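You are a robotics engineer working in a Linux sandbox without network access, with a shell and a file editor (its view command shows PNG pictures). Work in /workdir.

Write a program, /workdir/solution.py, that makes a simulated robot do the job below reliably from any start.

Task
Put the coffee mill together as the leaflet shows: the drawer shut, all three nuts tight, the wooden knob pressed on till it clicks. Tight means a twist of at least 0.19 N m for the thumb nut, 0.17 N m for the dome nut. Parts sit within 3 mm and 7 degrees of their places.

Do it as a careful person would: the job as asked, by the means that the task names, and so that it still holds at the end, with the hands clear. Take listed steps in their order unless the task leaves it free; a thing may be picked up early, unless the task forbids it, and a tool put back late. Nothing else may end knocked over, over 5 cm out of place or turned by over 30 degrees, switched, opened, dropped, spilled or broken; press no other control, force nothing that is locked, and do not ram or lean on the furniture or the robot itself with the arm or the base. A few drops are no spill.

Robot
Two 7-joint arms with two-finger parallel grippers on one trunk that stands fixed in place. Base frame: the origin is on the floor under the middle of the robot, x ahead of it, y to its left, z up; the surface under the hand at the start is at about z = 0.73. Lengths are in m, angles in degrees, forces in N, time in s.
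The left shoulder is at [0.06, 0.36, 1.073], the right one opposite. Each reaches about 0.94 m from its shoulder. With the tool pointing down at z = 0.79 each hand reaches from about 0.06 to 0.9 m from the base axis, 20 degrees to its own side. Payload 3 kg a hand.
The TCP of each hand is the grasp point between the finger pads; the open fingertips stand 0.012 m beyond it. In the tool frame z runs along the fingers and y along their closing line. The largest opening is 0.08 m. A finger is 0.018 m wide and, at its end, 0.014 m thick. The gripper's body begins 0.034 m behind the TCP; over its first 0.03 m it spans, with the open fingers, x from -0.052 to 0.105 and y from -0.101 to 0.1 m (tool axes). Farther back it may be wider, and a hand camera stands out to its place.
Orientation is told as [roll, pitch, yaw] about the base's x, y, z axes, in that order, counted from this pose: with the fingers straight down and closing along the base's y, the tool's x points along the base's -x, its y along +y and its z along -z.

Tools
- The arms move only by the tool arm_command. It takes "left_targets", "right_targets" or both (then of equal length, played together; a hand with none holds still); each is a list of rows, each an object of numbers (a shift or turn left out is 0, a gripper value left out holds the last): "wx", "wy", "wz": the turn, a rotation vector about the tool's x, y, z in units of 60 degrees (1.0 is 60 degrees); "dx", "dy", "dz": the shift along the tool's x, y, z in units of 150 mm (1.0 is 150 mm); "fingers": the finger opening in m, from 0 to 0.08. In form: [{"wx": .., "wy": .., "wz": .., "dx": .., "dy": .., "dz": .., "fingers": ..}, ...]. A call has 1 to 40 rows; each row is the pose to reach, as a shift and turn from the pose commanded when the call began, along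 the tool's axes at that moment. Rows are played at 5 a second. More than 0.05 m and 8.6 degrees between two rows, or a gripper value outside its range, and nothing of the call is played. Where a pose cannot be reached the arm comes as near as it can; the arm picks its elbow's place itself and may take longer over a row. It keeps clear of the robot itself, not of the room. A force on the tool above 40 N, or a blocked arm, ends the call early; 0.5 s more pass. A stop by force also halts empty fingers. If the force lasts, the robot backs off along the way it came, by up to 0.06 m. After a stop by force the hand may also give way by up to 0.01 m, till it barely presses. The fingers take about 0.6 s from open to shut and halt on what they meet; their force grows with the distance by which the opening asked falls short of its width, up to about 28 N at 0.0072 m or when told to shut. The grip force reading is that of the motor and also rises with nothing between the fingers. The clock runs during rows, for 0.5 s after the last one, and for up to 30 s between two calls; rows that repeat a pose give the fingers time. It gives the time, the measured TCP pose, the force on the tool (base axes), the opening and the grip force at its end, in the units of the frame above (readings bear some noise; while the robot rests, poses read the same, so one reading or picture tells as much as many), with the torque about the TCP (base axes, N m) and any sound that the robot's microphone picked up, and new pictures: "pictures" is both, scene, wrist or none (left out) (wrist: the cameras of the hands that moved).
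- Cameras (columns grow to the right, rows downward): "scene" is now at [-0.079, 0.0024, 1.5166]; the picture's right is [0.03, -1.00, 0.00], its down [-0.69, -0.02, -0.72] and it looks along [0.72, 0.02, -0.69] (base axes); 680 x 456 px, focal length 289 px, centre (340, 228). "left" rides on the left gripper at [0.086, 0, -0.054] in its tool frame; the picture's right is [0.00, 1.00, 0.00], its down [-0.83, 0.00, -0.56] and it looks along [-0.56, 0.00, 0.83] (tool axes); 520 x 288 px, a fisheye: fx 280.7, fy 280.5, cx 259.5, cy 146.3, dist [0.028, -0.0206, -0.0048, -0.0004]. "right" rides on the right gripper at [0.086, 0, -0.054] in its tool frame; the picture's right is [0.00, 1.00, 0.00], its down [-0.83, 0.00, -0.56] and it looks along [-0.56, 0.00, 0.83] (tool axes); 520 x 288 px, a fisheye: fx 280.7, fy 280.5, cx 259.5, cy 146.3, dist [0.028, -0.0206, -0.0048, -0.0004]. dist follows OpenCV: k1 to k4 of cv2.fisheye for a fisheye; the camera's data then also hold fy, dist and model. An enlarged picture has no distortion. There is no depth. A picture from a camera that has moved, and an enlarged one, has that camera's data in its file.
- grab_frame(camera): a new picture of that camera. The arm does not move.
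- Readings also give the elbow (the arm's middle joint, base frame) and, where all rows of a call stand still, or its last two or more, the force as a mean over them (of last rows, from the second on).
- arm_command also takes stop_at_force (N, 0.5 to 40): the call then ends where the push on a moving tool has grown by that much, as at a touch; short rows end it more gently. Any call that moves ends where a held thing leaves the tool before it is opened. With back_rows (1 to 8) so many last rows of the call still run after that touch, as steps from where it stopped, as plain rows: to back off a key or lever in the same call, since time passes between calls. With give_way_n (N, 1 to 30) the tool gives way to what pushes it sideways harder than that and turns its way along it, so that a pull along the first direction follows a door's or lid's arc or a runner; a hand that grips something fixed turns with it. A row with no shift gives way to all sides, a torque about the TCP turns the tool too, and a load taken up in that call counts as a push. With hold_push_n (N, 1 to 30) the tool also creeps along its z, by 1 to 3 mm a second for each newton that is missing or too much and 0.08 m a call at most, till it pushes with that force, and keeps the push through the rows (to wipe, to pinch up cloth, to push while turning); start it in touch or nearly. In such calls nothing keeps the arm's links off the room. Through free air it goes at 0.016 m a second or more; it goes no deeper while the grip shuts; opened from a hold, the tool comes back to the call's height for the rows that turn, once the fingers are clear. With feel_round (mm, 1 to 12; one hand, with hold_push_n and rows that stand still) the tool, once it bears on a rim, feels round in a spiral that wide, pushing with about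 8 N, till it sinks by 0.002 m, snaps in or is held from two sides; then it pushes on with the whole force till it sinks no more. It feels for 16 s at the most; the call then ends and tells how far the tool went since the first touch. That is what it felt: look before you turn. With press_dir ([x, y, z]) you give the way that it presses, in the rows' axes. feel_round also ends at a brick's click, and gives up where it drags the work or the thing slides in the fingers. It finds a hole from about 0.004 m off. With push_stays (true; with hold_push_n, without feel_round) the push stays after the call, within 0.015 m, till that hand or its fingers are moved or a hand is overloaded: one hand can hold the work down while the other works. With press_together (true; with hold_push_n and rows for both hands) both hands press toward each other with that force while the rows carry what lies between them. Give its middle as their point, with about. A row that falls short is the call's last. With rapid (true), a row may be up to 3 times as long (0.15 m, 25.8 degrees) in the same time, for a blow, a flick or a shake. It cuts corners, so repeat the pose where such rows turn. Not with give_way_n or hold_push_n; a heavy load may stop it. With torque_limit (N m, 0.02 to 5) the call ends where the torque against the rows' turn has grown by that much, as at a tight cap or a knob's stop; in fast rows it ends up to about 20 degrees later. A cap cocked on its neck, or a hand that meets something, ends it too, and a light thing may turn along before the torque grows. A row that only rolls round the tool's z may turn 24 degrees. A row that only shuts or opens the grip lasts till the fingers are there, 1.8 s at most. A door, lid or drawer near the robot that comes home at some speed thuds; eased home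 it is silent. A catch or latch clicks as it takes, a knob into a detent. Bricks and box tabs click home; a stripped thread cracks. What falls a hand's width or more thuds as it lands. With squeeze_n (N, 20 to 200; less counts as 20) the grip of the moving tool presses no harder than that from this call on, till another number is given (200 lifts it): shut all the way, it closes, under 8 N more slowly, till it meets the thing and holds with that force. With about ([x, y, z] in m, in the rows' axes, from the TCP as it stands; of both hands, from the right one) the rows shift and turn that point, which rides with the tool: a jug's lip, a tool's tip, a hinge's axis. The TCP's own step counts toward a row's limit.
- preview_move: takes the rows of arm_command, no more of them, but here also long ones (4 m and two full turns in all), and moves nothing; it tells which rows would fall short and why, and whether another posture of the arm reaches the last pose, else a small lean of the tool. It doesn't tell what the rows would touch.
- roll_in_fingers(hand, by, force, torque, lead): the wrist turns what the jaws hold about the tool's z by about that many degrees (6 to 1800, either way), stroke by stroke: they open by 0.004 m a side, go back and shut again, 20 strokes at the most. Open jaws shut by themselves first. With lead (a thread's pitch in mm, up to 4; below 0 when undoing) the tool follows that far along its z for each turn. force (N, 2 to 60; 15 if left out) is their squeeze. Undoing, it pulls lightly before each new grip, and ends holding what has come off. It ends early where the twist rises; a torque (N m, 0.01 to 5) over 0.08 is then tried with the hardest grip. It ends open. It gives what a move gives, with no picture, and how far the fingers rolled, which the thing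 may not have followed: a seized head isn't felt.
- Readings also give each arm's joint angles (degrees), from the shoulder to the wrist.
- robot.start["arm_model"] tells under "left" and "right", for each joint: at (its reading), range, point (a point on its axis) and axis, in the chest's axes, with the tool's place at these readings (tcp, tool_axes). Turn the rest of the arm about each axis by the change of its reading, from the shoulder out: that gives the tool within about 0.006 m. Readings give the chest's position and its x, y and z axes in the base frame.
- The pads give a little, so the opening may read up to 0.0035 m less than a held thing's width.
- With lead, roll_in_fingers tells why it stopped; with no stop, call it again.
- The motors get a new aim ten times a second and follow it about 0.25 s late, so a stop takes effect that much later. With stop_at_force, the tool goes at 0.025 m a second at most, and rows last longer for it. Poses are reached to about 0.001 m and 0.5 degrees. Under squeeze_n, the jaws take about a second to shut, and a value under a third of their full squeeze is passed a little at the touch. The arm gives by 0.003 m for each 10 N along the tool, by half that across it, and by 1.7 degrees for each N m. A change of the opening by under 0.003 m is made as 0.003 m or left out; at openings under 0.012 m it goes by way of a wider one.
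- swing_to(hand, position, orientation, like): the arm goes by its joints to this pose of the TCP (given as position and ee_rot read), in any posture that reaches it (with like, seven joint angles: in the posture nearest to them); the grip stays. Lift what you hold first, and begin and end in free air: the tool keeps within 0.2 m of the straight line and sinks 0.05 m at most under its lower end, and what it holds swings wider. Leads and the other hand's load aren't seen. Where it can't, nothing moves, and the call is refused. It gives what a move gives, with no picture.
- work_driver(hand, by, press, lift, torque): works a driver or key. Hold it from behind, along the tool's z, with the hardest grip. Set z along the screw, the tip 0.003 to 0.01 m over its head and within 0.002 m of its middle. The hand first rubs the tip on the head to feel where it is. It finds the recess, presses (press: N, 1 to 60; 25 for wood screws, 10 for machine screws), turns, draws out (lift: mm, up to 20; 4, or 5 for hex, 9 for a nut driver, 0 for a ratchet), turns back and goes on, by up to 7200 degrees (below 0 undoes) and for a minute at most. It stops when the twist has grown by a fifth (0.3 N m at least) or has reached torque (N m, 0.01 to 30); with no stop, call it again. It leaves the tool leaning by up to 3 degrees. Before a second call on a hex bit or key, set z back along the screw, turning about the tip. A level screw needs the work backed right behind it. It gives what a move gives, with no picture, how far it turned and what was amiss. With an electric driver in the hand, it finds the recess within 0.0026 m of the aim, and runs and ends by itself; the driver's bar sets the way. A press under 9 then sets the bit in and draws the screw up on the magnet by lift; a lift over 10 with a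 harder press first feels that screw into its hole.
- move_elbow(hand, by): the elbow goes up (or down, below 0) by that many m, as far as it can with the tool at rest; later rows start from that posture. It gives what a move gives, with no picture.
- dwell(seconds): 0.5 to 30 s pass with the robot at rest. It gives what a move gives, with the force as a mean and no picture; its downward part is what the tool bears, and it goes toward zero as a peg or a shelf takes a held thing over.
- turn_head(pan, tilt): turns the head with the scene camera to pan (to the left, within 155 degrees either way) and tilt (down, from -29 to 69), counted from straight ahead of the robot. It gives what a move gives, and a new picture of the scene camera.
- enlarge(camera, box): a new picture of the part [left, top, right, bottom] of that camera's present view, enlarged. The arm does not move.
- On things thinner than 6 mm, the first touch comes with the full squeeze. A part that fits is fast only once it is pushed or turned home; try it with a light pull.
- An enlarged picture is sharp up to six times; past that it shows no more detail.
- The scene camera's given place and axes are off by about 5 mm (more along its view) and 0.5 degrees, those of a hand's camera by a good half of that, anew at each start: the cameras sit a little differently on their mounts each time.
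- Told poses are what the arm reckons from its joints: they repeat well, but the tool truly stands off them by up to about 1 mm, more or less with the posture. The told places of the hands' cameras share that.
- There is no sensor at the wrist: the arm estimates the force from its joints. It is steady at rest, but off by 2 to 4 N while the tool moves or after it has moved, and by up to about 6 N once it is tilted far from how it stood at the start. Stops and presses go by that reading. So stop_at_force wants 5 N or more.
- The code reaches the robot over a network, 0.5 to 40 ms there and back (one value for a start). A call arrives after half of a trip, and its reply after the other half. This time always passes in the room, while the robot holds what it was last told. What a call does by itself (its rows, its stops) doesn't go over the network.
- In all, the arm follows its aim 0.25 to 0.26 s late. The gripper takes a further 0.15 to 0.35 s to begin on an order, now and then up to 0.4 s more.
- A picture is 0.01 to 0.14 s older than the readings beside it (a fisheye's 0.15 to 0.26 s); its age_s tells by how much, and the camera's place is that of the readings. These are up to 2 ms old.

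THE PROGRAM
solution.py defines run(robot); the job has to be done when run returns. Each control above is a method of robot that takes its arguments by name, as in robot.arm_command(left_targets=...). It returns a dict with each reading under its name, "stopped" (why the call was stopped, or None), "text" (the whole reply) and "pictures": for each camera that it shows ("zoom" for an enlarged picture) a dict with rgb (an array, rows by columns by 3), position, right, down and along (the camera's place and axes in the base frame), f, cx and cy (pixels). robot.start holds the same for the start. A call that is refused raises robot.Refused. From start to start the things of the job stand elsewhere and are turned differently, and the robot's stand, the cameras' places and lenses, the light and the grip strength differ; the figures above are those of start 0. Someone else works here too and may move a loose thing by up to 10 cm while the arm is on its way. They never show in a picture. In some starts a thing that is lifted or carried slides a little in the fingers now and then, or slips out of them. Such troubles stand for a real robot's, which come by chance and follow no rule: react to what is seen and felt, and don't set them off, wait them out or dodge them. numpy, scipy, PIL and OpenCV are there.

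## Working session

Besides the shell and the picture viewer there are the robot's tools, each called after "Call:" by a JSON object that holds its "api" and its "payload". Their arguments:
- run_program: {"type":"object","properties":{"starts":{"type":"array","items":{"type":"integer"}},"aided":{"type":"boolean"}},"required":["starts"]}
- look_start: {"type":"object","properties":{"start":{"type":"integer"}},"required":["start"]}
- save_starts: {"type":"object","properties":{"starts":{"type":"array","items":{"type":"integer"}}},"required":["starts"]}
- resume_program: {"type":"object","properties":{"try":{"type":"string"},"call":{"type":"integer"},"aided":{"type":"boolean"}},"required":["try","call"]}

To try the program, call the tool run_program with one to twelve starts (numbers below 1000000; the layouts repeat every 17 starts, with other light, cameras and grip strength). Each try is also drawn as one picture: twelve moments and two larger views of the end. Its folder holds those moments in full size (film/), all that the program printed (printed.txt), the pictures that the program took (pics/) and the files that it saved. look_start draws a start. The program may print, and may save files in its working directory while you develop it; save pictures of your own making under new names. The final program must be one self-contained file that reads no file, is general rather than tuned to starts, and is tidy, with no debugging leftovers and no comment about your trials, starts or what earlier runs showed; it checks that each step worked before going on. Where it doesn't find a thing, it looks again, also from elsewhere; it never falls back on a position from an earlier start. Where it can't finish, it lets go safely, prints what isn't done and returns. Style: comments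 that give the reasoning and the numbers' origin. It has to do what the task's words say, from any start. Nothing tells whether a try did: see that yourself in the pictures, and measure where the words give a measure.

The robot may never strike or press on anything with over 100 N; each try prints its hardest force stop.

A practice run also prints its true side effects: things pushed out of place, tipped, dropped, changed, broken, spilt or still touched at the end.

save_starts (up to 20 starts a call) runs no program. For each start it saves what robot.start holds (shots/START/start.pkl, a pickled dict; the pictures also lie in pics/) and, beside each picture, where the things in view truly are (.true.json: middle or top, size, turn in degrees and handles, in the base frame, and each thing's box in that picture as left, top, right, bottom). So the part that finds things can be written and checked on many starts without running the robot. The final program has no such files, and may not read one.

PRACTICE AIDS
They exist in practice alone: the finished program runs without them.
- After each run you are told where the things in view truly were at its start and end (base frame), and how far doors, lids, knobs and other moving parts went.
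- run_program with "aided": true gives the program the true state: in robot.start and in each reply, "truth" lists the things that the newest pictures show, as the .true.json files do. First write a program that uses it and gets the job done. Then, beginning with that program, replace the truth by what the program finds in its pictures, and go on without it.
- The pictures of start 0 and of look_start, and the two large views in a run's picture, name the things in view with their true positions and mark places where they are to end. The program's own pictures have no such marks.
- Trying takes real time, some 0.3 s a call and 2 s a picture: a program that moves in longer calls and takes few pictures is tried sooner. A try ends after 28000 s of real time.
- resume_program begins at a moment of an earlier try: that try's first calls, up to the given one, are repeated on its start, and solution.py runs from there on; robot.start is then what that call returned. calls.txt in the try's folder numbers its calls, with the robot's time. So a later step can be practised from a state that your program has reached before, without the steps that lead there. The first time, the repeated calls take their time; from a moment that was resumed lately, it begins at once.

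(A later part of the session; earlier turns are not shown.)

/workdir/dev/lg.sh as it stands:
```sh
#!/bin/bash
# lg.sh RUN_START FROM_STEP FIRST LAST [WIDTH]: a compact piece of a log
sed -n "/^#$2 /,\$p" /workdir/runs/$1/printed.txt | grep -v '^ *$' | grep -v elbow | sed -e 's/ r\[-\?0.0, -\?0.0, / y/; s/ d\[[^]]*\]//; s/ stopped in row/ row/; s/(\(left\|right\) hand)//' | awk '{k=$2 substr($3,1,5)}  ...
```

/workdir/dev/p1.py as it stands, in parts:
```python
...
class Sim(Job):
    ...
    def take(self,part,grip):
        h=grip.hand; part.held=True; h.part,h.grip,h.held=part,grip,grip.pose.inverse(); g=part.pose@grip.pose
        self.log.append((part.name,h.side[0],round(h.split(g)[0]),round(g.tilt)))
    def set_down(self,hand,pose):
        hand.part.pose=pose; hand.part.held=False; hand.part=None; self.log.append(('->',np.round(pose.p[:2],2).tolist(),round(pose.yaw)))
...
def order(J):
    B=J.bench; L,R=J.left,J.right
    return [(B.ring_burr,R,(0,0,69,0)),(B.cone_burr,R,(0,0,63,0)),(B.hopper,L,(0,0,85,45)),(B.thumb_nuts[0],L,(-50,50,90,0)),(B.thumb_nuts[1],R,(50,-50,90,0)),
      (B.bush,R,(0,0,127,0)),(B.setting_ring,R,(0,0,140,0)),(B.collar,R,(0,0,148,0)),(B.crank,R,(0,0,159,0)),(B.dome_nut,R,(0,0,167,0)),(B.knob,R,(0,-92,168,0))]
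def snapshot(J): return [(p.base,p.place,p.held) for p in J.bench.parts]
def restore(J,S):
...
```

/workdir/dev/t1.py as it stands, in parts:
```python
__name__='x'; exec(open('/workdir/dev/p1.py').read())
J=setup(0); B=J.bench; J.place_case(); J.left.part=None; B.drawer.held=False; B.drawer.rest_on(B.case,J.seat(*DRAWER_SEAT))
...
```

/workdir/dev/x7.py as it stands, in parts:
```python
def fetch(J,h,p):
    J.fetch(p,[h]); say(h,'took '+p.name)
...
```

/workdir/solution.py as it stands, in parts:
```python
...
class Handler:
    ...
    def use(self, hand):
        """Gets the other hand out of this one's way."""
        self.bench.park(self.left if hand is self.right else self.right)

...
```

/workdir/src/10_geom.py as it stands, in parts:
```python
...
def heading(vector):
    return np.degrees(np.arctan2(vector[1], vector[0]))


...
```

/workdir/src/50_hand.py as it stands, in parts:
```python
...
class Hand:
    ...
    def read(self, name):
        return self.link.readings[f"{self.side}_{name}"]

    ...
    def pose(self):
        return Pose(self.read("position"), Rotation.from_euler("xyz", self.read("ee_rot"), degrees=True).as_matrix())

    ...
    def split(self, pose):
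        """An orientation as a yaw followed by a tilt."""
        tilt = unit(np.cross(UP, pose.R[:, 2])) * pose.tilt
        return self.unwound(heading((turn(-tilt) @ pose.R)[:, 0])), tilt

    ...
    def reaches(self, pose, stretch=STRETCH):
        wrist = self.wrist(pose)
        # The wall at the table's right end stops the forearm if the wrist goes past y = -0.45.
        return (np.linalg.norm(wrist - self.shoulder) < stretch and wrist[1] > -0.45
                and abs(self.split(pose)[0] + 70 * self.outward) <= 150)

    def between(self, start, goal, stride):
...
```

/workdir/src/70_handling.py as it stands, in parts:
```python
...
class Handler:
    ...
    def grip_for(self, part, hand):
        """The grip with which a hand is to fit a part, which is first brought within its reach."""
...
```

```bash
cd /workdir; dev/lg.sh 044_start9 6 1 50 170; echo; dev/lg.sh 044_start9 9 1 45 170; echo;  dev/lg.sh 044_start9 14 1 40 170; echo; dev/lg.sh 044_start7 11 1 22 170
```

```text
#6 fitting the hopper
  fit[43] case (652.28,29.96,729.49 y0.02]) sup[0.95, 0.97, 0.96]
  take hopper left t382 (824.49,172.97,780.00 r[0.0, 36.0, -152.99])
  fit[45] hopper (816.09,164.99,730.00 y26.98]) sup[0.15, 0.18, 0.2]
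  fit[46] hopper (824.47,173.38,730.00 y26.05]) sup[0.08, 0.14, 0.14]
Trying again: the hopper was not where it should be.
  RECOVER t396 call 247
   T copper hopper [0.825, 0.104, 0.753] yaw 27.0 tilt 0 [0.73, 0.777]
  survey t415 []
  take hopper left t415 (827.87,104.62,780.00 r[0.0, 20.0, -153.26])
  fit[50] hopper (825.13,104.16,730.18 y26.68]) sup[0.88, 0.89]
  taken gap 0.0285 36.2
  load[53] hopper seen d [-0.07, 0.12, 0.01] [0.01, -0.32, -0.23] [0.89, 0.89] across 0.50   gap 0.0285
  lowered hopper: 0.18 above, F [1.5, 0.0, -1.1]
  fit[54] case (652.31,29.88,729.63 y0.05]) sup[0.97, 0.97, 0.95]
  take hopper left t463 (650.27,219.82,780.00 r[-0.0, 36.0, -0.16])
  fit[56] hopper (650.96,219.87,730.30 y-0.0]) sup[0.81, 0.93, 0.94]
  taken gap 0.0285 35.7
  LOST l t486 (651.10,220.20,825.00 r[-0.2, 36.0, -0.3]) F[2.2, 0.7, -0.5] T[0.01, 0.12, 0.19] gap 0.0 27.8 row 1 : the held thing left the tool; the commanded pose is no
Trying again: the hopper was not where it should be.
  RECOVER t486 call 303
   T copper hopper [0.645, 0.214, 0.753] yaw -1.0 tilt 0 [0.73, 0.777]
  survey t500 []
  fit[62] case (652.22,29.84,729.67 y0.07]) sup[0.97, 0.97, 0.97]
  take hopper left t513 (646.93,214.11,780.00 r[0.0, 36.0, -0.41])
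  fit[64] hopper (645.97,214.14,730.21 y-0.39]) sup[0.81, 0.89, 0.92]
  taken gap 0.0285 35.6
  fit[67] case (652.27,29.91,729.39 y0.0]) sup[0.94]
  load[68] hopper seen d [-0.11, 0.08, -0.11] [-0.08, -0.2, -0.08] [0.91, 0.91] across 0.38   gap 0.0285
  lowered hopper: 0.74 above, F [2.8, -0.3, 4.8]
  fit[69] hopper (652.44,30.14,815.30 y45.0]) sup[0.9]
   T copper hopper [0.652, 0.03, 0.838] yaw 45.0 tilt 0 [0.815, 0.862]
   T mill case [0.652, 0.029, 0.78] yaw 0.0 tilt 0 [0.73, 0.831]
== state 6 call 355 t 558.3 cpu 115
#7 tightening the near thumb nut
  fit[70] case (651.97,29.29,730.04 y0.07]) sup[0.82, 0.95]
  take thumb nut left t570 (647.33,352.56,749.00 y-30.73])
  fit[72] thumb (646.07,352.42,730.23 y-0.0]) sup[0.86, 0.83]
  fit[74] thumb (645.38,352.80,730.94 y-0.0]) sup[0.96]
  taken gap 0.0238 36.1
  fit[75] case (652.10,29.43,729.84 y0.03]) sup[0.85]
  load[76] thumb nut seen d [-0.37, 0.07, 0.22] [-0.28, -0.34, -0.01] [0.84, 0.81] across 0.27   gap 0.0238
  lowered thumb nut: 0.19 above, F [-0.3, 0.4, 3.1]
  fit[77] case (651.81,29.31,729.54 y0.19]) sup[0.74, 0.46]
  fit[78] case (652.26,29.24,730.04 y-0.0]) sup[0.78, 0.97]
  fit[79] thumb (601.95,79.46,826.16 y0.0]) sup[0.79]
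  fit[82] thumb (602.09,79.33,822.94 y0.0]) sup[0.81]
  gauge 0.12 yaw -0 gap 30.8 Tz 0.12 nut -61 z 0.822 case 0.0 sup 0.74
  roll 80.0 None
  gauge 0.19 yaw 0 gap 30.8 Tz 0.23 nut -141 z 0.822 case 0.0 sup 0.75

#9 fitting the brass bush
  fit[101] case (653.38,32.04,729.34 y-6.25]) sup[0.69, 0.79]
  fit[103] hopper (654.11,32.46,814.79 y38.85]) sup[0.82, 0.8]
  fit[105] cone (653.41,31.98,793.16 y1.78]) sup[0.91, 0.87]
  take brass bush right t1112 (631.35,-110.09,749.00 y68.62])
  fit[107] bush (631.27,-110.46,729.93 y0.0]) sup[0.98, 0.99]
  taken gap 0.0211 36.4
  fit[110] case (653.56,32.10,729.40 y-6.22]) sup[0.84]
  load[111] brass bush seen d [0.3, -0.24, 0.21] [-0.91, 1.03, 0.04] [0.97, 0.96] across 0.75   gap 0.0207
  STOP r t1153 (653.40,33.10,879.10 r[0.0, 0.1, 30.3]) F[1.6, 0.9, 0.4] T[-0.13, 0.05, 0.33] gap 0.0207 36.6 row 3 : the force on the tool changed by as much as was asked
  lowered brass bush: 3.13 above, F [-0.4, 1.2, 7.9]
  STOP r t1161 (654.40,33.40,880.80 r[0.2, 0.5, 29.8]) F[0.2, -0.5, 0.6] T[0.13, 0.18, 0.14] gap 0.0207 36.4 row 3 : the force on the tool changed by as much as was asked
  STOP r t1162 (654.60,33.00,880.80 y29.8]) F[0.4, -0.6, -0.4] T[0.11, 0.06, 0.15] gap 0.0207 36.2 row 3 : the force on the tool changed by as much as was asked; the comm
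  lowered brass bush: 4.93 above, F [0.4, -0.6, -0.4]
  STOP r t1165 (654.00,33.10,880.90 y30.3]) F[0.0, -1.5, -0.2] T[0.21, 0.24, 0.24] gap 0.0207 36.0 row 4 : the force on the tool changed by as much as was asked; the comm
  STOP r t1166 (653.90,33.40,881.00 r[-0.2, 0.5, 29.9]) F[0.3, -1.8, 0.6] T[0.16, 0.22, 0.32] gap 0.0207 35.5 row 3 : the force on the tool changed by as much as was aske
  lowered brass bush: 5.12 above, F [0.3, -1.8, 0.6]
  STOP r t1171 (652.60,32.70,881.10 r[0.2, 0.2, 29.9]) F[-0.6, -0.6, 1.2] T[-0.12, 0.03, 0.17] gap 0.0207 36.8 row 4 : the force on the tool changed by as much as was ask
  STOP r t1172 (653.00,32.80,881.10 r[0.1, 0.1, 30.3]) F[-0.8, -0.5, 0.4] T[-0.01, -0.15, 0.33] gap 0.0207 36.0 row 3 : the force on the tool changed by as much as was as
  lowered brass bush: 5.23 above, F [-0.8, -0.5, 0.4]
  STOP r t1179 (652.90,32.10,880.90 r[-0.2, 0.3, 29.9]) F[0.0, -0.3, 0.0] T[-0.01, 0.01, 0.22] gap 0.0207 36.4 row 4 : the force on the tool changed by as much as was ask
  lowered brass bush: 2.63 above, F [-1.3, 0.4, 7.1]
  STOP r t1188 (655.40,30.50,878.40 r[-0.1, 0.2, 29.9]) F[0.5, 1.3, -1.4] T[-0.11, -0.06, 0.18] gap 0.0207 36.0 row 3 : the force on the tool changed by as much as was as
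  lowered brass bush: 2.43 above, F [1.5, -0.3, 5.5]
  fit[112] bush (648.01,29.18,862.47 y-38.8]) sup[0.41]
  fit[113] case (655.03,29.92,729.39 y-6.23]) sup[0.79, 0.96]
  fit[115] bush (655.91,30.94,859.55 y-38.78]) sup[0.81, 0.8]
Trying again: the brass bush was not where it should be.
  RECOVER t1200 call 688
   T brass bush [0.656, 0.031, 0.866] yaw -63.0 tilt 2 [0.859, 0.873]
  fit[117] case (654.79,30.06,729.38 y-6.26]) sup[0.75, 0.85]
  fit[119] bush (655.70,31.10,859.42 y-38.81]) sup[0.9, 0.79]
  fit[120] case (654.86,29.97,729.40 y-6.24]) sup[0.69, 0.81]
  fit[122] cone (655.85,30.82,793.36 y1.79]) sup[0.85, 0.84]
  fit[124] bush (656.16,31.11,858.81 y-38.79]) sup[0.92]
   T brass bush [0.656, 0.031, 0.866] yaw -63.0 tilt 2 [0.859, 0.873]
   T mill case [0.655, 0.03, 0.78] yaw -6.0 tilt 0 [0.73, 0.831]
== state 9 call 707 t 1221.2 cpu 145
#10 fitting the setting ring
  fit[125] case (654.96,30.24,729.35 y-6.24]) sup[0.71, 0.85]
  fit[127] cone (655.83,31.04,793.23 y1.8]) sup[0.83, 0.83]
  take setting ring right t1230 (701.69,-180.73,743.50 y30.61])
  fit[129] setting (701.68,-181.21,730.27 y-0.0]) sup[0.77, 0.82]
  taken gap 0.0324 36.1
  fit[132] case (655.10,29.84,729.42 y-6.22]) sup[0.83]

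#14 pressing the knob on
  take wooden knob right t1684 (871.73,-184.00,765.64 r[0.0, 20.0, 177.2])
  fit[190] knob (873.53,-183.57,729.86 y0.0]) sup[0.74, 0.91, 0.88]
  fit[192] knob (874.03,-183.78,730.64 y0.0]) sup[0.93]
  taken gap 0.0257 36.3
  load[193] wooden knob seen d [6.53, -0.03, 5.9] [0.05, -18.33, 0.09] [0.88, 0.94] across 10.12 SLID  gap 0.0257
  STOP r t1714 (765.50,-179.40,766.50 r[-0.1, 35.5, 177.3]) F[-1.4, 0.4, 0.4] T[0.06, -0.04, 0.28] gap 0.0257 35.7 row 9 : the force on the tool changed by as much as was
  STOP r t1715 (766.00,-179.70,766.40 r[0.3, 36.9, 177.6]) F[-2.8, 0.2, -0.5] T[-0.06, -0.16, 0.4] gap 0.0257 35.7 row 2 : the force on the tool changed by as much as was
  lowered wooden knob: 3.47 above, F [-2.8, 0.2, -0.5]
  fit[194] case (655.86,30.17,729.32 y-6.15]) sup[0.95, 0.72]
  fit[196] crank (657.49,29.68,888.40 r[0.27, 1.32, -6.66]) sup[0.72, 0.85]
  take wooden knob right t1725 (769.49,-179.92,760.00 y29.24])
  fit[198] knob (778.35,-181.03,729.95 y0.21]) sup[0.73, 0.65]
  fit[199] knob (768.44,-183.27,729.86 y0.21]) sup[0.41, 0.37]
  fit[200] knob (777.61,-181.63,730.91 y0.21]) sup[0.89]
  taken gap 0.0261 35.9
  fit[201] case (655.81,30.61,729.25 y-6.26]) sup[0.95]
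  load[202] wooden knob seen d [-0.57, -0.18, 0.68] [-0.1, -1.01, -0.01] [0.94, 0.68] across 0.41   gap 0.0261
  lowered wooden knob: -2.35 above, F [-0.9, 0.3, 1.5]
  STOP r t1770 (647.90,-62.40,926.80 r[-1.0, -0.9, 82.9]) F[-0.6, -0.4, 6.7] T[0.07, 0.02, 0.39] gap 0.0261 36.2 
  STOP r t1772 (648.40,-62.70,926.20 r[-1.1, -0.9, 82.9]) F[-1.2, -2.5, 9.9] T[-0.02, -0.02, 0.42] gap 0.0261 36.3 
  KEY t1774.4 call 1016 heard snap
  STOP r t1774 (648.80,-63.50,924.60 r[-1.1, -1.0, 82.9]) F[-1.1, -4.1, 14.6] T[0.04, 0.02, 0.46] gap 0.0261 36.1 
  fit[203] case (655.73,30.15,729.32 y-6.2]) sup[0.95, 0.71]
  fit[205] crank (656.28,29.35,888.19 r[1.05, 1.16, -4.69]) sup[0.71, 0.79]
  fit[206] crank (655.87,28.76,887.29 r[0.01, 1.25, -4.36]) sup[0.74, 0.68, 0.53, 0.72]
  fit[207] knob (648.21,-63.93,896.31 y0.0]) sup[0.77]
   T wooden knob [0.649, -0.063, 0.915] yaw 89.0 tilt 1 [0.895, 0.936]
   T mill case [0.655, 0.03, 0.78] yaw -6.0 tilt 0 [0.73, 0.831]
== state 14 call 1030 t 1792.1 cpu 179
#15 checking that the drawer is still shut
  fit[208] case (658.41,29.83,729.45 y-6.11]) sup[0.84, 0.82, 0.58]
  fit[209] case (656.10,30.08,730.08 y-6.12]) sup[0.72, 0.77, 0.75]
  fit[210] drawer (594.07,37.38,740.28 y-6.45]) sup[0.63, 0.78, 0.71]
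== state 15 call 1043 t 1809.3 cpu 180
   T mill drawer [0.634, 0.033, 0.763] yaw -6.0 tilt 0 [0.74, 0.786]
   T steel collar [0.656, 0.029, 0.884] yaw 79.0 tilt 1 [0.878, 0.889]
   T mill case [0.655, 0.03, 0.78] yaw -6.0 tilt 0 [0.73, 0.831]
   T thumb nut [0.611, 0.085, 0.831] yaw 6.0 tilt 0 [0.82, 0.842]
   T thumb nut [0.7, -0.025, 0.831] yaw 162.0 tilt 0 [0.82, 0.842]

#11 fitting the steel collar
  fit[109] case (651.71,30.94,729.48 y-4.95]) sup[0.97, 0.85]
  fit[111] cone (652.00,31.02,793.02 y1.51]) sup[0.95, 0.86]
  take steel collar right t1128 (658.01,-216.39,743.50 y28.5])
  fit[113] collar (657.90,-216.79,730.00 y-0.0]) sup[1.0, 0.99]
  fit[115] collar (659.04,-216.19,728.89 y-0.0]) sup[0.98]
  taken gap 0.0078 0.0
  LOST r t1152 (657.30,-217.10,760.70 r[-0.1, 0.1, 28.7]) F[-0.2, -2.0, -1.2] T[0.24, -0.1, 0.05] gap 0.0 33.5 row 1 : the held thing left the tool; the commanded pose is
Trying again: the steel collar was not where it should be.
  RECOVER t1152 call 631
   T steel collar [0.663, -0.217, 0.735] yaw 4.0 tilt 0 [0.73, 0.74]
  survey t1167 []
  fit[119] case (651.71,30.76,729.44 y-4.91]) sup[0.96, 0.89]
  fit[121] cone (651.98,30.86,792.97 y1.55]) sup[0.9, 0.85]
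  take steel collar right t1180 (663.02,-216.41,743.50 y28.39])
  fit[123] collar (662.80,-216.50,729.83 y0.0]) sup[0.99, 0.99]
  fit[125] collar (664.27,-215.83,728.71 y0.0]) sup[0.99]
  taken gap 0.016 43.7
  fit[126] case (651.79,30.75,729.61 y-4.9]) sup[0.87]
  load[127] steel collar seen d [1.62, -0.06, -0.86] [-0.15, -0.04, 0.0] [1.0, 1.0] across 0.45   gap 0.016
  lowered steel collar: -0.04 above, F [0.6, -2.0, 4.2]
  fit[128] collar (653.43,31.26,876.58 y1.5]) sup[0.92]
```

```bash
cd /workdir; python3 - <<'E'
def sub(f,a,b):
    s=open(f).read(); assert s.count(a)==1,(f,a,s.count(a)); open(f,'w').write(s.replace(a,b))
sub('src/50_hand.py','''        wrist = self.wrist(pose)
        # The wall at the table's right end stops the forearm if the wrist goes past y = -0.45.
        return (np.linalg.norm(wrist - self.shoulder) < stretch and wrist[1] > -0.45
                and abs(self.split(pose)[0] + 70 * self.outward) <= 150)
''','''        """Whether the arm takes a pose with its elbow up. There is a wall at the table's right end, at y = -0.6."""
        wrist = self.wrist(pose)
        # The last joint goes from -119 to 209 degrees. Near its stops the arm helps out by swinging its elbow aside.
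        roll = (heading(pose.p - self.shoulder) - self.split(pose)[0]) * self.outward
        return np.linalg.norm(wrist - self.shoulder) < stretch and wrist[1] > -0.45 and -108 < roll < 196
''')
s=open('dev/p1.py').read()
s=s.replace("    def set_down(","    def fetch(self,part,hands): self.take(part,self.grip_for(part,hands[0]))\n    def use(self,hand): pass\n    def set_down(")
s=s.replace("def snapshot(J): return [(p.base,p.place,p.held) for p in J.bench.parts]","def snapshot(J): return [(p.base,p.place,p.held) for p in J.bench.parts]")
s=s.replace("(B.thumb_nuts[1],R,(50,-50,90,0))","(B.thumb_nuts[1],L,(50,-50,90,0))")
open('dev/p1.py','w').write(s)
E
(OMP_NUM_THREADS=1 python3 dev/p1.py 0 0 1 2 3 4 5 6 7 8 > /tmp/a.txt 2>&1 &  OMP_NUM_THREADS=1 python3 dev/p1.py 0 9 10 11 12 13 14 15 16 > /tmp/b.txt 2>&1; wait); grep -v '^   F *$\|^{' /tmp/a.txt /tmp/b.txt -h | cut -c1-420
```

```text
0 6s 7s case(r,-27,0) ->([0.65,0.09],0) wooden knob(r,177,46) ->([0.77,-0.18],10) 
1 5s 5s case(r,-22,0) ->([0.65,0.08],0) dome nut(r,151,35) ->([0.77,-0.36],-36) wooden knob(r,6,15) ->([0.77,-0.28],-39) 
2 5s 5s case(r,4,15) ->([0.65,0.1],0) 
3 5s 5s case(r,-17,0) ->([0.65,0.03],0) wooden knob(r,163,35) ->([0.77,-0.18],4) 
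4 7s 7s case(r,-1,0) ->([0.65,0.03],0) 
5 6s 7s case(r,-30,0) ->([0.65,0.04],0) wooden knob(r,157,35) ->([0.77,-0.26],22) 
6 6s 6s case(r,-19,0) ->([0.63,0.09],0) crank(r,104,0) ->([0.77,-0.08],0) 
7 5s 6s case(r,-4,0) ->([0.65,0.03],0) brass bush(r,13,15) ->([0.77,-0.16],14) dome nut(r,32,15) ->([0.77,-0.32],35) wooden knob(r,156,20) ->([0.77,-0.28],-9) 
8 3s 4s case(r,-29,0) ->([0.65,0.07],0) dome nut(r,31,15) ->([0.77,-0.34],21) wooden knob(r,176,35) ->([0.77,-0.2],-26) 
9 6s 6s case(r,15,0) ->([0.65,0.04],0) wooden knob(r,177,20) ->([0.77,-0.18],34) 
10 5s 6s case(r,30,15) ->([0.65,0.03],0) 
11 6s 7s case(r,10,0) ->([0.65,0.03],0) dome nut(r,48,15) ->([0.77,-0.32],27) wooden knob(r,22,15) ->([0.77,-0.26],29) 
12 6s 6s case(r,3,0) ->([0.65,0.05],0) brass bush(r,32,15) ->([0.77,-0.12],32) crank(r,169,35) ->([0.73,-0.08],0) 
13 6s 6s case(r,14,0) ->([0.65,0.03],0) wooden knob(r,182,35) ->([0.77,-0.18],34) 
14 7s 7s case(r,-1,0) ->([0.65,0.05],0) dome nut(r,31,15) ->([0.77,-0.34],26) wooden knob(r,195,20) ->([0.77,-0.14],16) 
15 6s 7s case(r,1,15) ->([0.65,0.04],0) wooden knob(r,176,35) ->([0.77,-0.2],19) 
16 6s 7s case(r,0,0) ->([0.65,0.05],0) dome nut(r,18,15) ->([0.77,-0.32],-2) wooden knob(r,23,15) ->([0.77,-0.26],-26) 
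```

```bash
cd /workdir; grep -h -B3 'left the tool' runs/0[2-4]*/printed.txt | grep 'take\|left the tool' | cut -c1-150 | head -40; grep -c 'taken gap' runs/0[2-4]*/printed.txt | awk -F: '{s+=$2} END {print s}'; grep -h SLID runs/04*/printed.txt runs/03*/printed.txt | cut -c1-170
```

```text
  LOST r t1350 (663.50,103.10,935.40 r[-0.3, 0.2, -6.3]) F[0.0, -0.3, 0.1] T[0.19, 0.07, 0.09] gap 0.0 21.1 stopped in row 6 (right hand): the held th
  taken gap 0.053 27.9
  STOP r t282 (619.20,-52.70,802.00 r[0.2, 0.2, 55.3]) F[-0.3, -2.3, 1.2] T[0.35, -0.09, -0.07] gap 0.016 0.1 stopped in row 1 (right hand): the held 
  MISS r t282 (619.20,-52.70,802.00 r[0.2, 0.2, 55.3]) err [-32.97, -142.61, -60.16] [0.01, 0.14, 25.3] F[-0.3, -2.3, 1.2] T[0.35, -0.09, -0.07] gap 0
  taken gap 0.0527 27.9
  STOP r t347 (615.70,-68.00,802.50 r[-0.2, 0.0, 58.0]) F[0.2, 1.2, 1.0] T[0.07, 0.13, 0.13] gap 0.035 0.0 stopped in row 1 (right hand): the held thi
  MISS r t347 (615.70,-68.00,802.50 r[-0.2, 0.0, 58.0]) err [-36.3, -158.1, -59.7] [0.07, -0.22, 28.0] F[0.2, 1.2, 1.0] T[0.07, 0.13, 0.13] gap 0.035 
  LOST r t1257 (631.70,-123.00,832.80 r[-0.3, 0.1, -18.0]) F[0.1, -1.6, 1.2] T[0.35, -0.12, 0.04] gap 0.0 20.2 stopped in row 11 (right hand): the hel
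  taken gap 0.0331 44.6
  LOST r t1294 (640.60,-86.80,823.60 r[0.0, -0.1, 31.6]) F[-0.6, -0.2, -1.0] T[0.23, -0.02, 0.32] gap 0.0 30.6 stopped in row 9 (right hand): the held
  taken gap 0.0486 25.5
  STOP r t160 (704.30,21.50,840.30 r[0.1, -15.1, 1.3]) F[-0.4, 0.7, 1.1] T[0.0, 0.05, -0.14] gap 0.0379 0.1 stopped in row 8 (right hand): the held th
  MISS r t160 (704.30,21.50,840.30 r[0.1, -15.1, 1.3]) err [54.43, -34.0, 1.27] [0.19, -0.1, 1.4] F[-0.4, 0.7, 1.1] T[0.0, 0.05, -0.14] gap 0.0379 0.1
  taken gap 0.0281 45.4
  LOST l t413 (792.20,218.20,822.30 r[13.5, 26.5, -144.9]) F[1.8, 0.0, -2.3] T[0.06, 0.29, 0.17] gap 0.0 34.5 stopped in row 5 (left hand): the held t
  taken gap 0.0078 0.0
  LOST r t1152 (657.30,-217.10,760.70 r[-0.1, 0.1, 28.7]) F[-0.2, -2.0, -1.2] T[0.24, -0.1, 0.05] gap 0.0 33.5 stopped in row 1 (right hand): the held
  taken gap 0.0285 35.7
  LOST l t486 (651.10,220.20,825.00 r[-0.2, 36.0, -0.3]) F[2.2, 0.7, -0.5] T[0.01, 0.12, 0.19] gap 0.0 27.8 stopped in row 1 (left hand): the held thi
203
  load[212] wooden knob seen d [-10.5, -0.5, 3.56] [-0.53, 17.17, 0.58] [0.57, 0.75] across 6.90 SLID  gap 0.0255
  load[193] wooden knob seen d [6.53, -0.03, 5.9] [0.05, -18.33, 0.09] [0.88, 0.94] across 10.12 SLID  gap 0.0257
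  load[16] drawer (-36.51,-51.98,-27.08 r[-0.19, 15.0, 0.02]) seen d [-0.49, 0.39, -0.73] [0.45, -0.28, -0.12] [0.77, 0.79, 0.8] SLID gap 0.0048
  load[144] brass bush (-0.38,0.00,-19.22 r[-0.04, 0.09, -21.6]) seen d [1.29, -0.09, -0.82] [-0.09, -1.05, -0.0] [0.92, 0.92, 0.93] SLID gap 0.0209
  load[16] drawer (-35.98,-52.05,-27.76 r[-0.15, 15.0, 0.16]) seen d [0.41, 0.16, -1.18] [-0.01, -0.4, -0.25] [0.77, 0.77, 0.83] SLID gap 0.0046
  load[74] thumb nut (0.38,0.04,-22.90 r[0.06, -0.13, 21.4]) seen d [-1.06, -0.19, 0.57] [-0.75, 1.1, -0.01] [0.89, 0.84, 0.91] SLID gap 0.0236
  load[16] drawer (-35.44,-51.94,-27.34 r[-0.08, 15.0, 0.06]) seen d [-0.95, 0.19, -1.23] [-0.07, 1.32, -0.28] [0.68, 0.81, 0.84] across 4.89 SLID gap 0.0046
  load[105] thumb nut (0.20,0.00,-23.76 r[0.07, 0.19, 21.0]) seen d [1.26, 0.08, 4.08] [0.08, -14.87, -0.08] [0.51, 0.66, 0.67] across 5.28 SLID gap 0.0245
  load[107] thumb nut (1.46,0.08,-19.68 r[-5.28, -13.71, 21.55]) seen d [5.42, -0.3, -1.17] [-0.52, -10.71, 0.04] [0.62, 0.7, 0.7] across 3.21 SLID gap 0.0245
```

```bash
cd /workdir; wc -l src/*.py; cat dev/mk.sh; cat dev/x15.py; cat dev/x20.py; cat dev/dbg.py
```

```text
     6 src/00_head.py
   246 src/10_geom.py
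    75 src/20_parts.py
   121 src/30_view.py
    88 src/40_fit.py
   131 src/45_find.py
   217 src/50_hand.py
   309 src/60_bench.py
   250 src/70_handling.py
   210 src/80_mill.py
   338 src/85_steps.py
    19 src/90_run.py
  2010 total
#!/bin/bash
# mk.sh EXPERIMENT : builds solution.py from the modules, the helpers and an experiment
cd /workdir; cat src/[0-8]*.py dev/dbg.py "$@" > solution.py; python3 -m py_compile solution.py
def run(robot):
    KEEP[0]=0; play(Job(robot))
def run(robot):
    KEEP[0]=0; REC[0]=1
    J=load_state(robot,Job,'/workdir/runs/040_start3/state_12.pkl' if robot.start['clock']<1400 else '/workdir/runs/040_start12/state_12.pkl')
    B=J.bench; r=J.right; l=J.left; crank=B.crank
    def ring(tag,part,point,level,yaws,radius):
        for yaw in yaws:
            J.sights(r,B.case,[stance([*point[:2],level],yaw)],WIDE); J.sight(r,part,focus=(point,radius))
        print('RING',tag,'ends at call',CALLS[0]); tshort('crank','cone burr','mill case','dome nut')
    tip=J.on_spindle(SPINDLE_TIP)
    ring('tip',B.cone_burr,tip-15*MM*UP,tip[2]+0.04,(-70,-20,30,80,130,170),0.025)
    _w=Fitter.wrench
    def wrench(self,hand,gauge):
        start=hand.aim; r=_w(self,hand,gauge)
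        if r:
            for k in range(2):
                hand.set_fingers(NUT_OPENING,4); hand.go(start,rest=3); print('  extra',k); _w(self,hand,lambda:gauge()*0)
        return r
    Fitter.wrench=wrench
    attempt(J.fit_dome_nut); B.dome_nut.done=True
    save_state(J,'13')
    pin=J.on_pin(ARM_TOP)
    ring('pin',crank,pin,J.seat(0,0,CRANK_SEAT+PIN_TOP+32).p[2],[crank.pose.yaw+y for y in (180,150,120,90,60,30,0,-30)],0.028)
    attempt(J.fit_knob); tshort()

# ---- development helpers (not part of the final program)
import pickle, os, time
SHAPES={'mill case':CASE,'mill drawer':DRAWER,'ring burr':RING_BURR,'cone burr':CONE_BURR,'copper hopper':HOPPER,'brass bush':BUSH,'setting ring':SETTING_RING,'steel collar':COLLAR,'crank':CRANK,'thumb nut':THUMB_NUT,'dome nut':DOME_NUT,'wooden knob':KNOB}
def true_pose(t):
    sh=SHAPES[t['name']]; P=upright([0,0,0],t['yaw']+90); m=P.at(sh.middle)
    return upright([t['centre'][0]-m[0],t['centre'][1]-m[1],t['foot_top_z'][0]],t['yaw']+90)
def truth(link,name,k=0):
    L=[t for t in link.readings.get('truth',[]) if t['name']==name]
    return L[k] if len(L)>k else None
def tsay(link,*names):
    for t in link.readings.get('truth',[]):
        if t['name'] in names: print('   T',t['name'],t['centre'],'yaw',t['yaw']+90,'tilt',t['tilt'],t['foot_top_z'])
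def ps(p): return f"({p.p[0]*1000:.2f},{p.p[1]*1000:.2f},{p.p[2]*1000:.2f} r{np.round(Rotation.from_matrix(p.R).as_euler('xyz',degrees=True),2).tolist()})"
def say(h,tag='',goal=None):
    r=h.link.readings
    e='' if goal is None else f" err {np.round((h.pose.p-goal.p)*1000,2).tolist()} {np.round(turn_vector(h.pose.R@goal.R.T),2).tolist()}"
    print(f"{tag} {h.side[0]} t{r['clock']:.0f} {ps(h.pose)}{e} F{h.read('contact_force')} T{h.read('ft_torque')} gap {h.gap} {h.read('grasp_force')}", (r['stopped'] or '')[:130])
def extra(h):
    t=h.link.readings['text'].split('\n')
    print('   |',' | '.join(x for x in t if not x.startswith(('left','right','chest','head','clock','truth')))[:600])
_n=[0]
def draw(v,items,tag=''):
    im=(255*(v.rgb/255.)**0.7).astype(np.uint8).copy()
    for sh,po in items:
        _,px,n=v.outline(sh,po)
        for p in px: cv2.circle(im,tuple(np.round(p*16).astype(int)),14,(0,255,255),-1,cv2.LINE_AA,4)
    _n[0]+=1
    cv2.imwrite(f'v{_n[0]:03d}_{tag}.jpg',im[::-1,::-1,::-1])
def shot(link,cam,box=None,tag=''):
    r=link.call('enlarge',camera=cam,box=box)['pictures']['zoom'] if box else link.robot.grab_frame(camera=cam)['pictures'][cam]
    _n[0]+=1; im=(255*(r['rgb']/255.)**0.7).astype(np.uint8)
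    cv2.imwrite(f'v{_n[0]:03d}_{tag}.jpg',im[:,:,::-1] if cam=='scene' else im[::-1,::-1,::-1])
NAMES={id(v):k.split()[-1] if k.split()[-1] not in('burr','nut','ring') else k.split()[0] for k,v in SHAPES.items()}
TRUE={'case':'mill case','drawer':'mill drawer','hopper':'copper hopper'}
_fit=fit_shape; VERB=[1]; KEEP=[1]; LAST=[]
def fit_shape(views,shape,pose,spread,reach,mount_spread=(0,)*6):
    f=_fit(views,shape,pose,spread,reach,mount_spread); LAST.append((f,views[-1],shape)); del LAST[:-5]
    if VERB[0] and not isinstance(views[0],Plan) and not (shape is SQUARE and abs(wrap(pose.yaw,10))<1e-6):
        nm=NAMES.get(id(shape),'?')
        d=(f.pose.p-pose.p)*1000
        print(f"  fit[{_n[0]+1}] {nm} {ps(f.pose)} d{np.round(d,2).tolist()} sup{np.round(f.support,2).tolist()}"+(f" mount {ps(f.mount)}" if any(mount_spread) else ''))
        if KEEP[0]: pickle.dump((nm,pk(f.pose),pk(f.mount),[(v.rgb,pk(v.camera),v.f,v.centre,[(NAMES.get(id(a)),pk(b)) for a,b in v.screens]) for v in views]),open(f'f{_n[0]+1:03d}_{nm}.pkl','wb'))
        v=views[-1]; c=v.camera; v.camera=c@f.mount; draw(v,[(shape,f.pose)],nm); v.camera=c
    return f
_go=Hand.go
def go(self,*a,**k):
    r=_go(self,*a,**k)
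    if not r or 'hold_push_n' in k: say(self,'  STOP')
    return r
Hand.go=go
def from_truth(job):
    seen={}
    for p in job.bench.parts:
        nm=TRUE.get(p.name,p.name); k=seen.get(nm,0); seen[nm]=k+1
        t=truth(job.link,nm,k)
        if t: p.pose=true_pose(t); p.lost=False
def pk(p): return None if p is None else (p.p,p.R)
def upk(t): return None if t is None else Pose(*t)
def save_state(job,tag):
    P=job.bench.parts
    st=dict(parts=[(pk(p.place),p.held,p.base is not None,p.done) for p in P],more=[(p.lost,pk(p.goal)) for p in P],hands=[(pk(h.eye),pk(h.aim),P.index(h.part) if h.part else None,pk(h.held),h.lens,pk(h.told_eye),h.grip and (P.index(h.part) if h.part else None,pk(h.grip.pose))) for h in job.hands],calls=CALLS[0],site=pk(job.bench.site))
    pickle.dump(st,open(f'state_{tag}.pkl','wb')); print('== state',tag,'call',CALLS[0],'t',job.link.readings['clock'],f'cpu {time.process_time():.0f}')
CALLS=[0]; _call=Link.call
def call(self,name,**k):
    CALLS[0]+=1; return _call(self,name,**k)
Link.call=call
def load_state(robot,cls,path):
    st=pickle.load(open(path,'rb')); CALLS[0]=st['calls']
    robot.start=dict(robot.start); pics={}
    for s,h in zip(('left','right'),st['hands']): pics[s]=h[4]
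    robot.start['pictures']=pics
    job=cls(robot)
    for p,(a,b,c,d) in zip(job.bench.parts,st['parts']): p.place,p.held,p.base,p.done=upk(a),b,job.bench.case if c else None,d
    job.bench.site=upk(st['site'])
    for k,p in enumerate(job.bench.parts):
        p.lost,p.goal=(st['more'][k][0],upk(st['more'][k][1])) if 'more' in st else (p.place is None,p.place if p.base else None)
    for h,(e,a,l,s,_,te,g) in zip(job.hands,st['hands']):
        h.told_eye,h.eye,h.aim,h.held=upk(te),upk(e),upk(a),upk(s); h.part=None if l is None else job.bench.parts[l]
        if h.part: h.grip=Grip(h,h.part.holds[0],upk(g[1]) if isinstance(g,tuple) else h.held.inverse())
    return job

_inh=Handler.check_load
def check_load(self,h):
    was=h.held; v0=VERB[0]; VERB[0]=0; LAST.clear(); r=None
    try:
        r=_inh(self,h); return r
    finally:
        VERB[0]=v0; f,v,sh=max(LAST,key=lambda r:r[0].support[0]+0.05*(r is LAST[0]))
        print(f'  load[{_n[0]+1}]',h.part.name,'seen d',np.round((f.pose.p-was.p)*1000,2).tolist(),np.round(turn_vector(f.pose.R@was.R.T),2).tolist(),np.round([r[0].support[0] for r in LAST],2).tolist(),f'across {v.across(sh,f.pose,was)*1000:.2f}','SLID' if h.held is not was else '','' if r else 'UNSURE','gap',h.gap)
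        if h.held is not was: SUM.append(f'<slid {h.part.name}>')
        draw(v,[(sh,f.pose)],'held')
Handler.check_load=check_load
def attempt(f):
    import traceback
    try: f()
    except Exception: print(traceback.format_exc()[-700:])
_re=Hand.raise_elbow
def raise_elbow(self):
    e=self.read('elbow'); t=self.link.readings['clock']; _re(self)
    if self.link.readings['clock']!=t: print('  elbow',self.side,np.round(e,2).tolist(),'->',np.round(self.read('elbow'),2).tolist(),f"{self.link.readings['clock']-t:.1f}s")
Hand.raise_elbow=raise_elbow

TRUTH={}
def call(self,name,**k):
    CALLS[0]+=1; r=_call(self,name,**k)
    if name=='roll_in_fingers': print('  roll',r.get('fingers rolled'),r['stopped'])
    for nm in {t['name'] for t in r.get('truth',[])}: TRUTH[nm]=[t for t in r['truth'] if t['name']==nm]
    for key in r:
        if not key.startswith(('left','right','chest','head','clock','truth','text','pictures','stopped','fingers rolled','strokes','arm_model','stops so far')) and r[key]: print(f"  KEY t{r.get('clock')} call {CALLS[0]}",key,str(r[key])[:200])
    return r
Link.call=call
def tshort(*names):
    for n in names or TRUTH:
        for t in TRUTH.get(n,[]):
            if n in SHAPES: print('   T',n,t['centre'],'yaw',t['yaw']+90,'tilt',t['tilt'],t['foot_top_z'])
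_lower=Handler.lower
def lower(self,hand,*way):
    r=_lower(self,hand,*way); print(f'  lowered {hand.part.name}: {(hand.load.p[2]-way[-1].p[2])*1000:.2f} above, F',hand.read('contact_force'))
    if not r: SUM.append(f'<caught {hand.part.name}>')
    return r
Handler.lower=lower
_take=Handler.take
def take(self,part,grip,**k):
    print(f"  take {part.name} {grip.hand.side} t{self.link.readings['clock']:.0f}",ps(part.pose@grip.pose)); _take(self,part,grip,**k); print('  taken gap',grip.hand.gap,grip.hand.read('grasp_force'))
Handler.take=take
_survey=Handler.survey
def survey(self,near=None):
    r=_survey(self,near); row=[]
    for p in self.bench.parts:
        T=TRUTH.get(TRUE.get(p.name,p.name))
        if p.lost: row.append(p.name+' MISSING')
        elif T and not p.base and not p.held:
            e=min(flat(true_pose(t).p-p.pose.p) for t in T)*1000
            if e>4 or p.pose.tilt>5: row.append(f'{p.name} {e:.0f} tilt {p.pose.tilt:.0f}')
    print(f"  survey t{self.link.readings['clock']:.0f}",row)
    for h in r:
        for pl in r[h]: _n[0]+=1; cv2.imwrite(f'v{_n[0]:03d}_plan.jpg',pl.rgb[...,::-1])
    return r
Handler.survey=survey
_travel=Bench.travel
def travel(self,hand,goal,*a,**k):
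    try: _travel(self,hand,goal,*a,**k)
    except Astray: say(hand,'  LOST'); raise
    except Trouble: say(hand,'  MISS',goal); print('   joints',hand.read('joint angles'),hand.link.readings['text'][:200].replace('\n',' ')); raise
Bench.travel=travel
_recover=Job.recover
def recover(self,trouble):
    print(f"  RECOVER t{self.link.readings['clock']:.0f} call {CALLS[0]}"); shot(self.link,'scene',[200,130,500,330],'recover')
    SUM.append(f'[{trouble}]')
    if isinstance(trouble,Astray): tshort(TRUE.get(trouble.part.name,trouble.part.name))
    _recover(self,trouble)
Job.recover=recover
SUM=[]
def play(J,first=0,last=99):
    r=_play(J,first,last)
    if r and last>15: J.withdraw()
    shot(J.link,'scene',[250,150,430,300],'end'); tshort()
    print(' '*3000); print('SUMMARY',r,' '.join(SUM))
def _play(J,first=0,last=99):
    import traceback
    for k,(name,part,*step) in enumerate(J.steps()):
        if first<=k<=last:
            print(f'#{k} {name}'); SUM.append(f"#{k}:{J.link.readings['clock']:.0f}")
            try: J.attempt(*step)
            except Exception as e: print(traceback.format_exc()[-900:]); SUM.append(repr(e)); shot(J.link,'scene',[200,130,500,330],'fail'); return False
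            if part: part.done=True; tshort(TRUE.get(part.name,part.name),*(['mill case'] if part.base else []))
            save_state(J,str(k))
    return True
_sd=Fitter.screw_down
def screw_down(self,hand,nut,foot,yaw,gauge):
    def g():
        v0=VERB[0]; VERB[0]=0
        try: r=gauge()
        finally: VERB[0]=v0
        T=min(TRUTH.get(nut.name,[]),key=lambda t:flat(np.array(t['centre'])-foot),default=None); C=TRUTH.get('mill case')
        print(f"  gauge {r:.2f} yaw {hand.pose.yaw:.0f} gap {hand.gap*1000:.1f} Tz {hand.read('ft_torque')[2]}",*([f"nut {T['yaw']:.0f} z {T['foot_top_z'][0]} case {C[0]['yaw']+90:.1f}"] if T and C else []),f"sup {LAST[-1][0].support[0]:.2f}" if nut is not self.bench.dome_nut else f"{self.right.read('mean force')}"+(f" crank {TRUTH['crank'][0]['yaw']+90} tilt {TRUTH['crank'][0]['tilt']} {TRUTH['cone burr'][0]['tilt']}" if TRUTH else ''))
        return r
    return _sd(self,hand,nut,foot,yaw,g)
Fitter.screw_down=screw_down
REC=[0]; _look=Hand.look
def look(self,*a,**k):
    v=_look(self,*a,**k)
    if REC[0]: pickle.dump((cv2.imencode('.png',v.rgb)[1],pk(v.camera),v.f,v.centre,[(NAMES.get(id(a)),pk(b)) for a,b in v.screens],self.gap,pk(self.pose)),open(f'r{CALLS[0]:04d}.pkl','wb'))
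    return v
Hand.look=look
```

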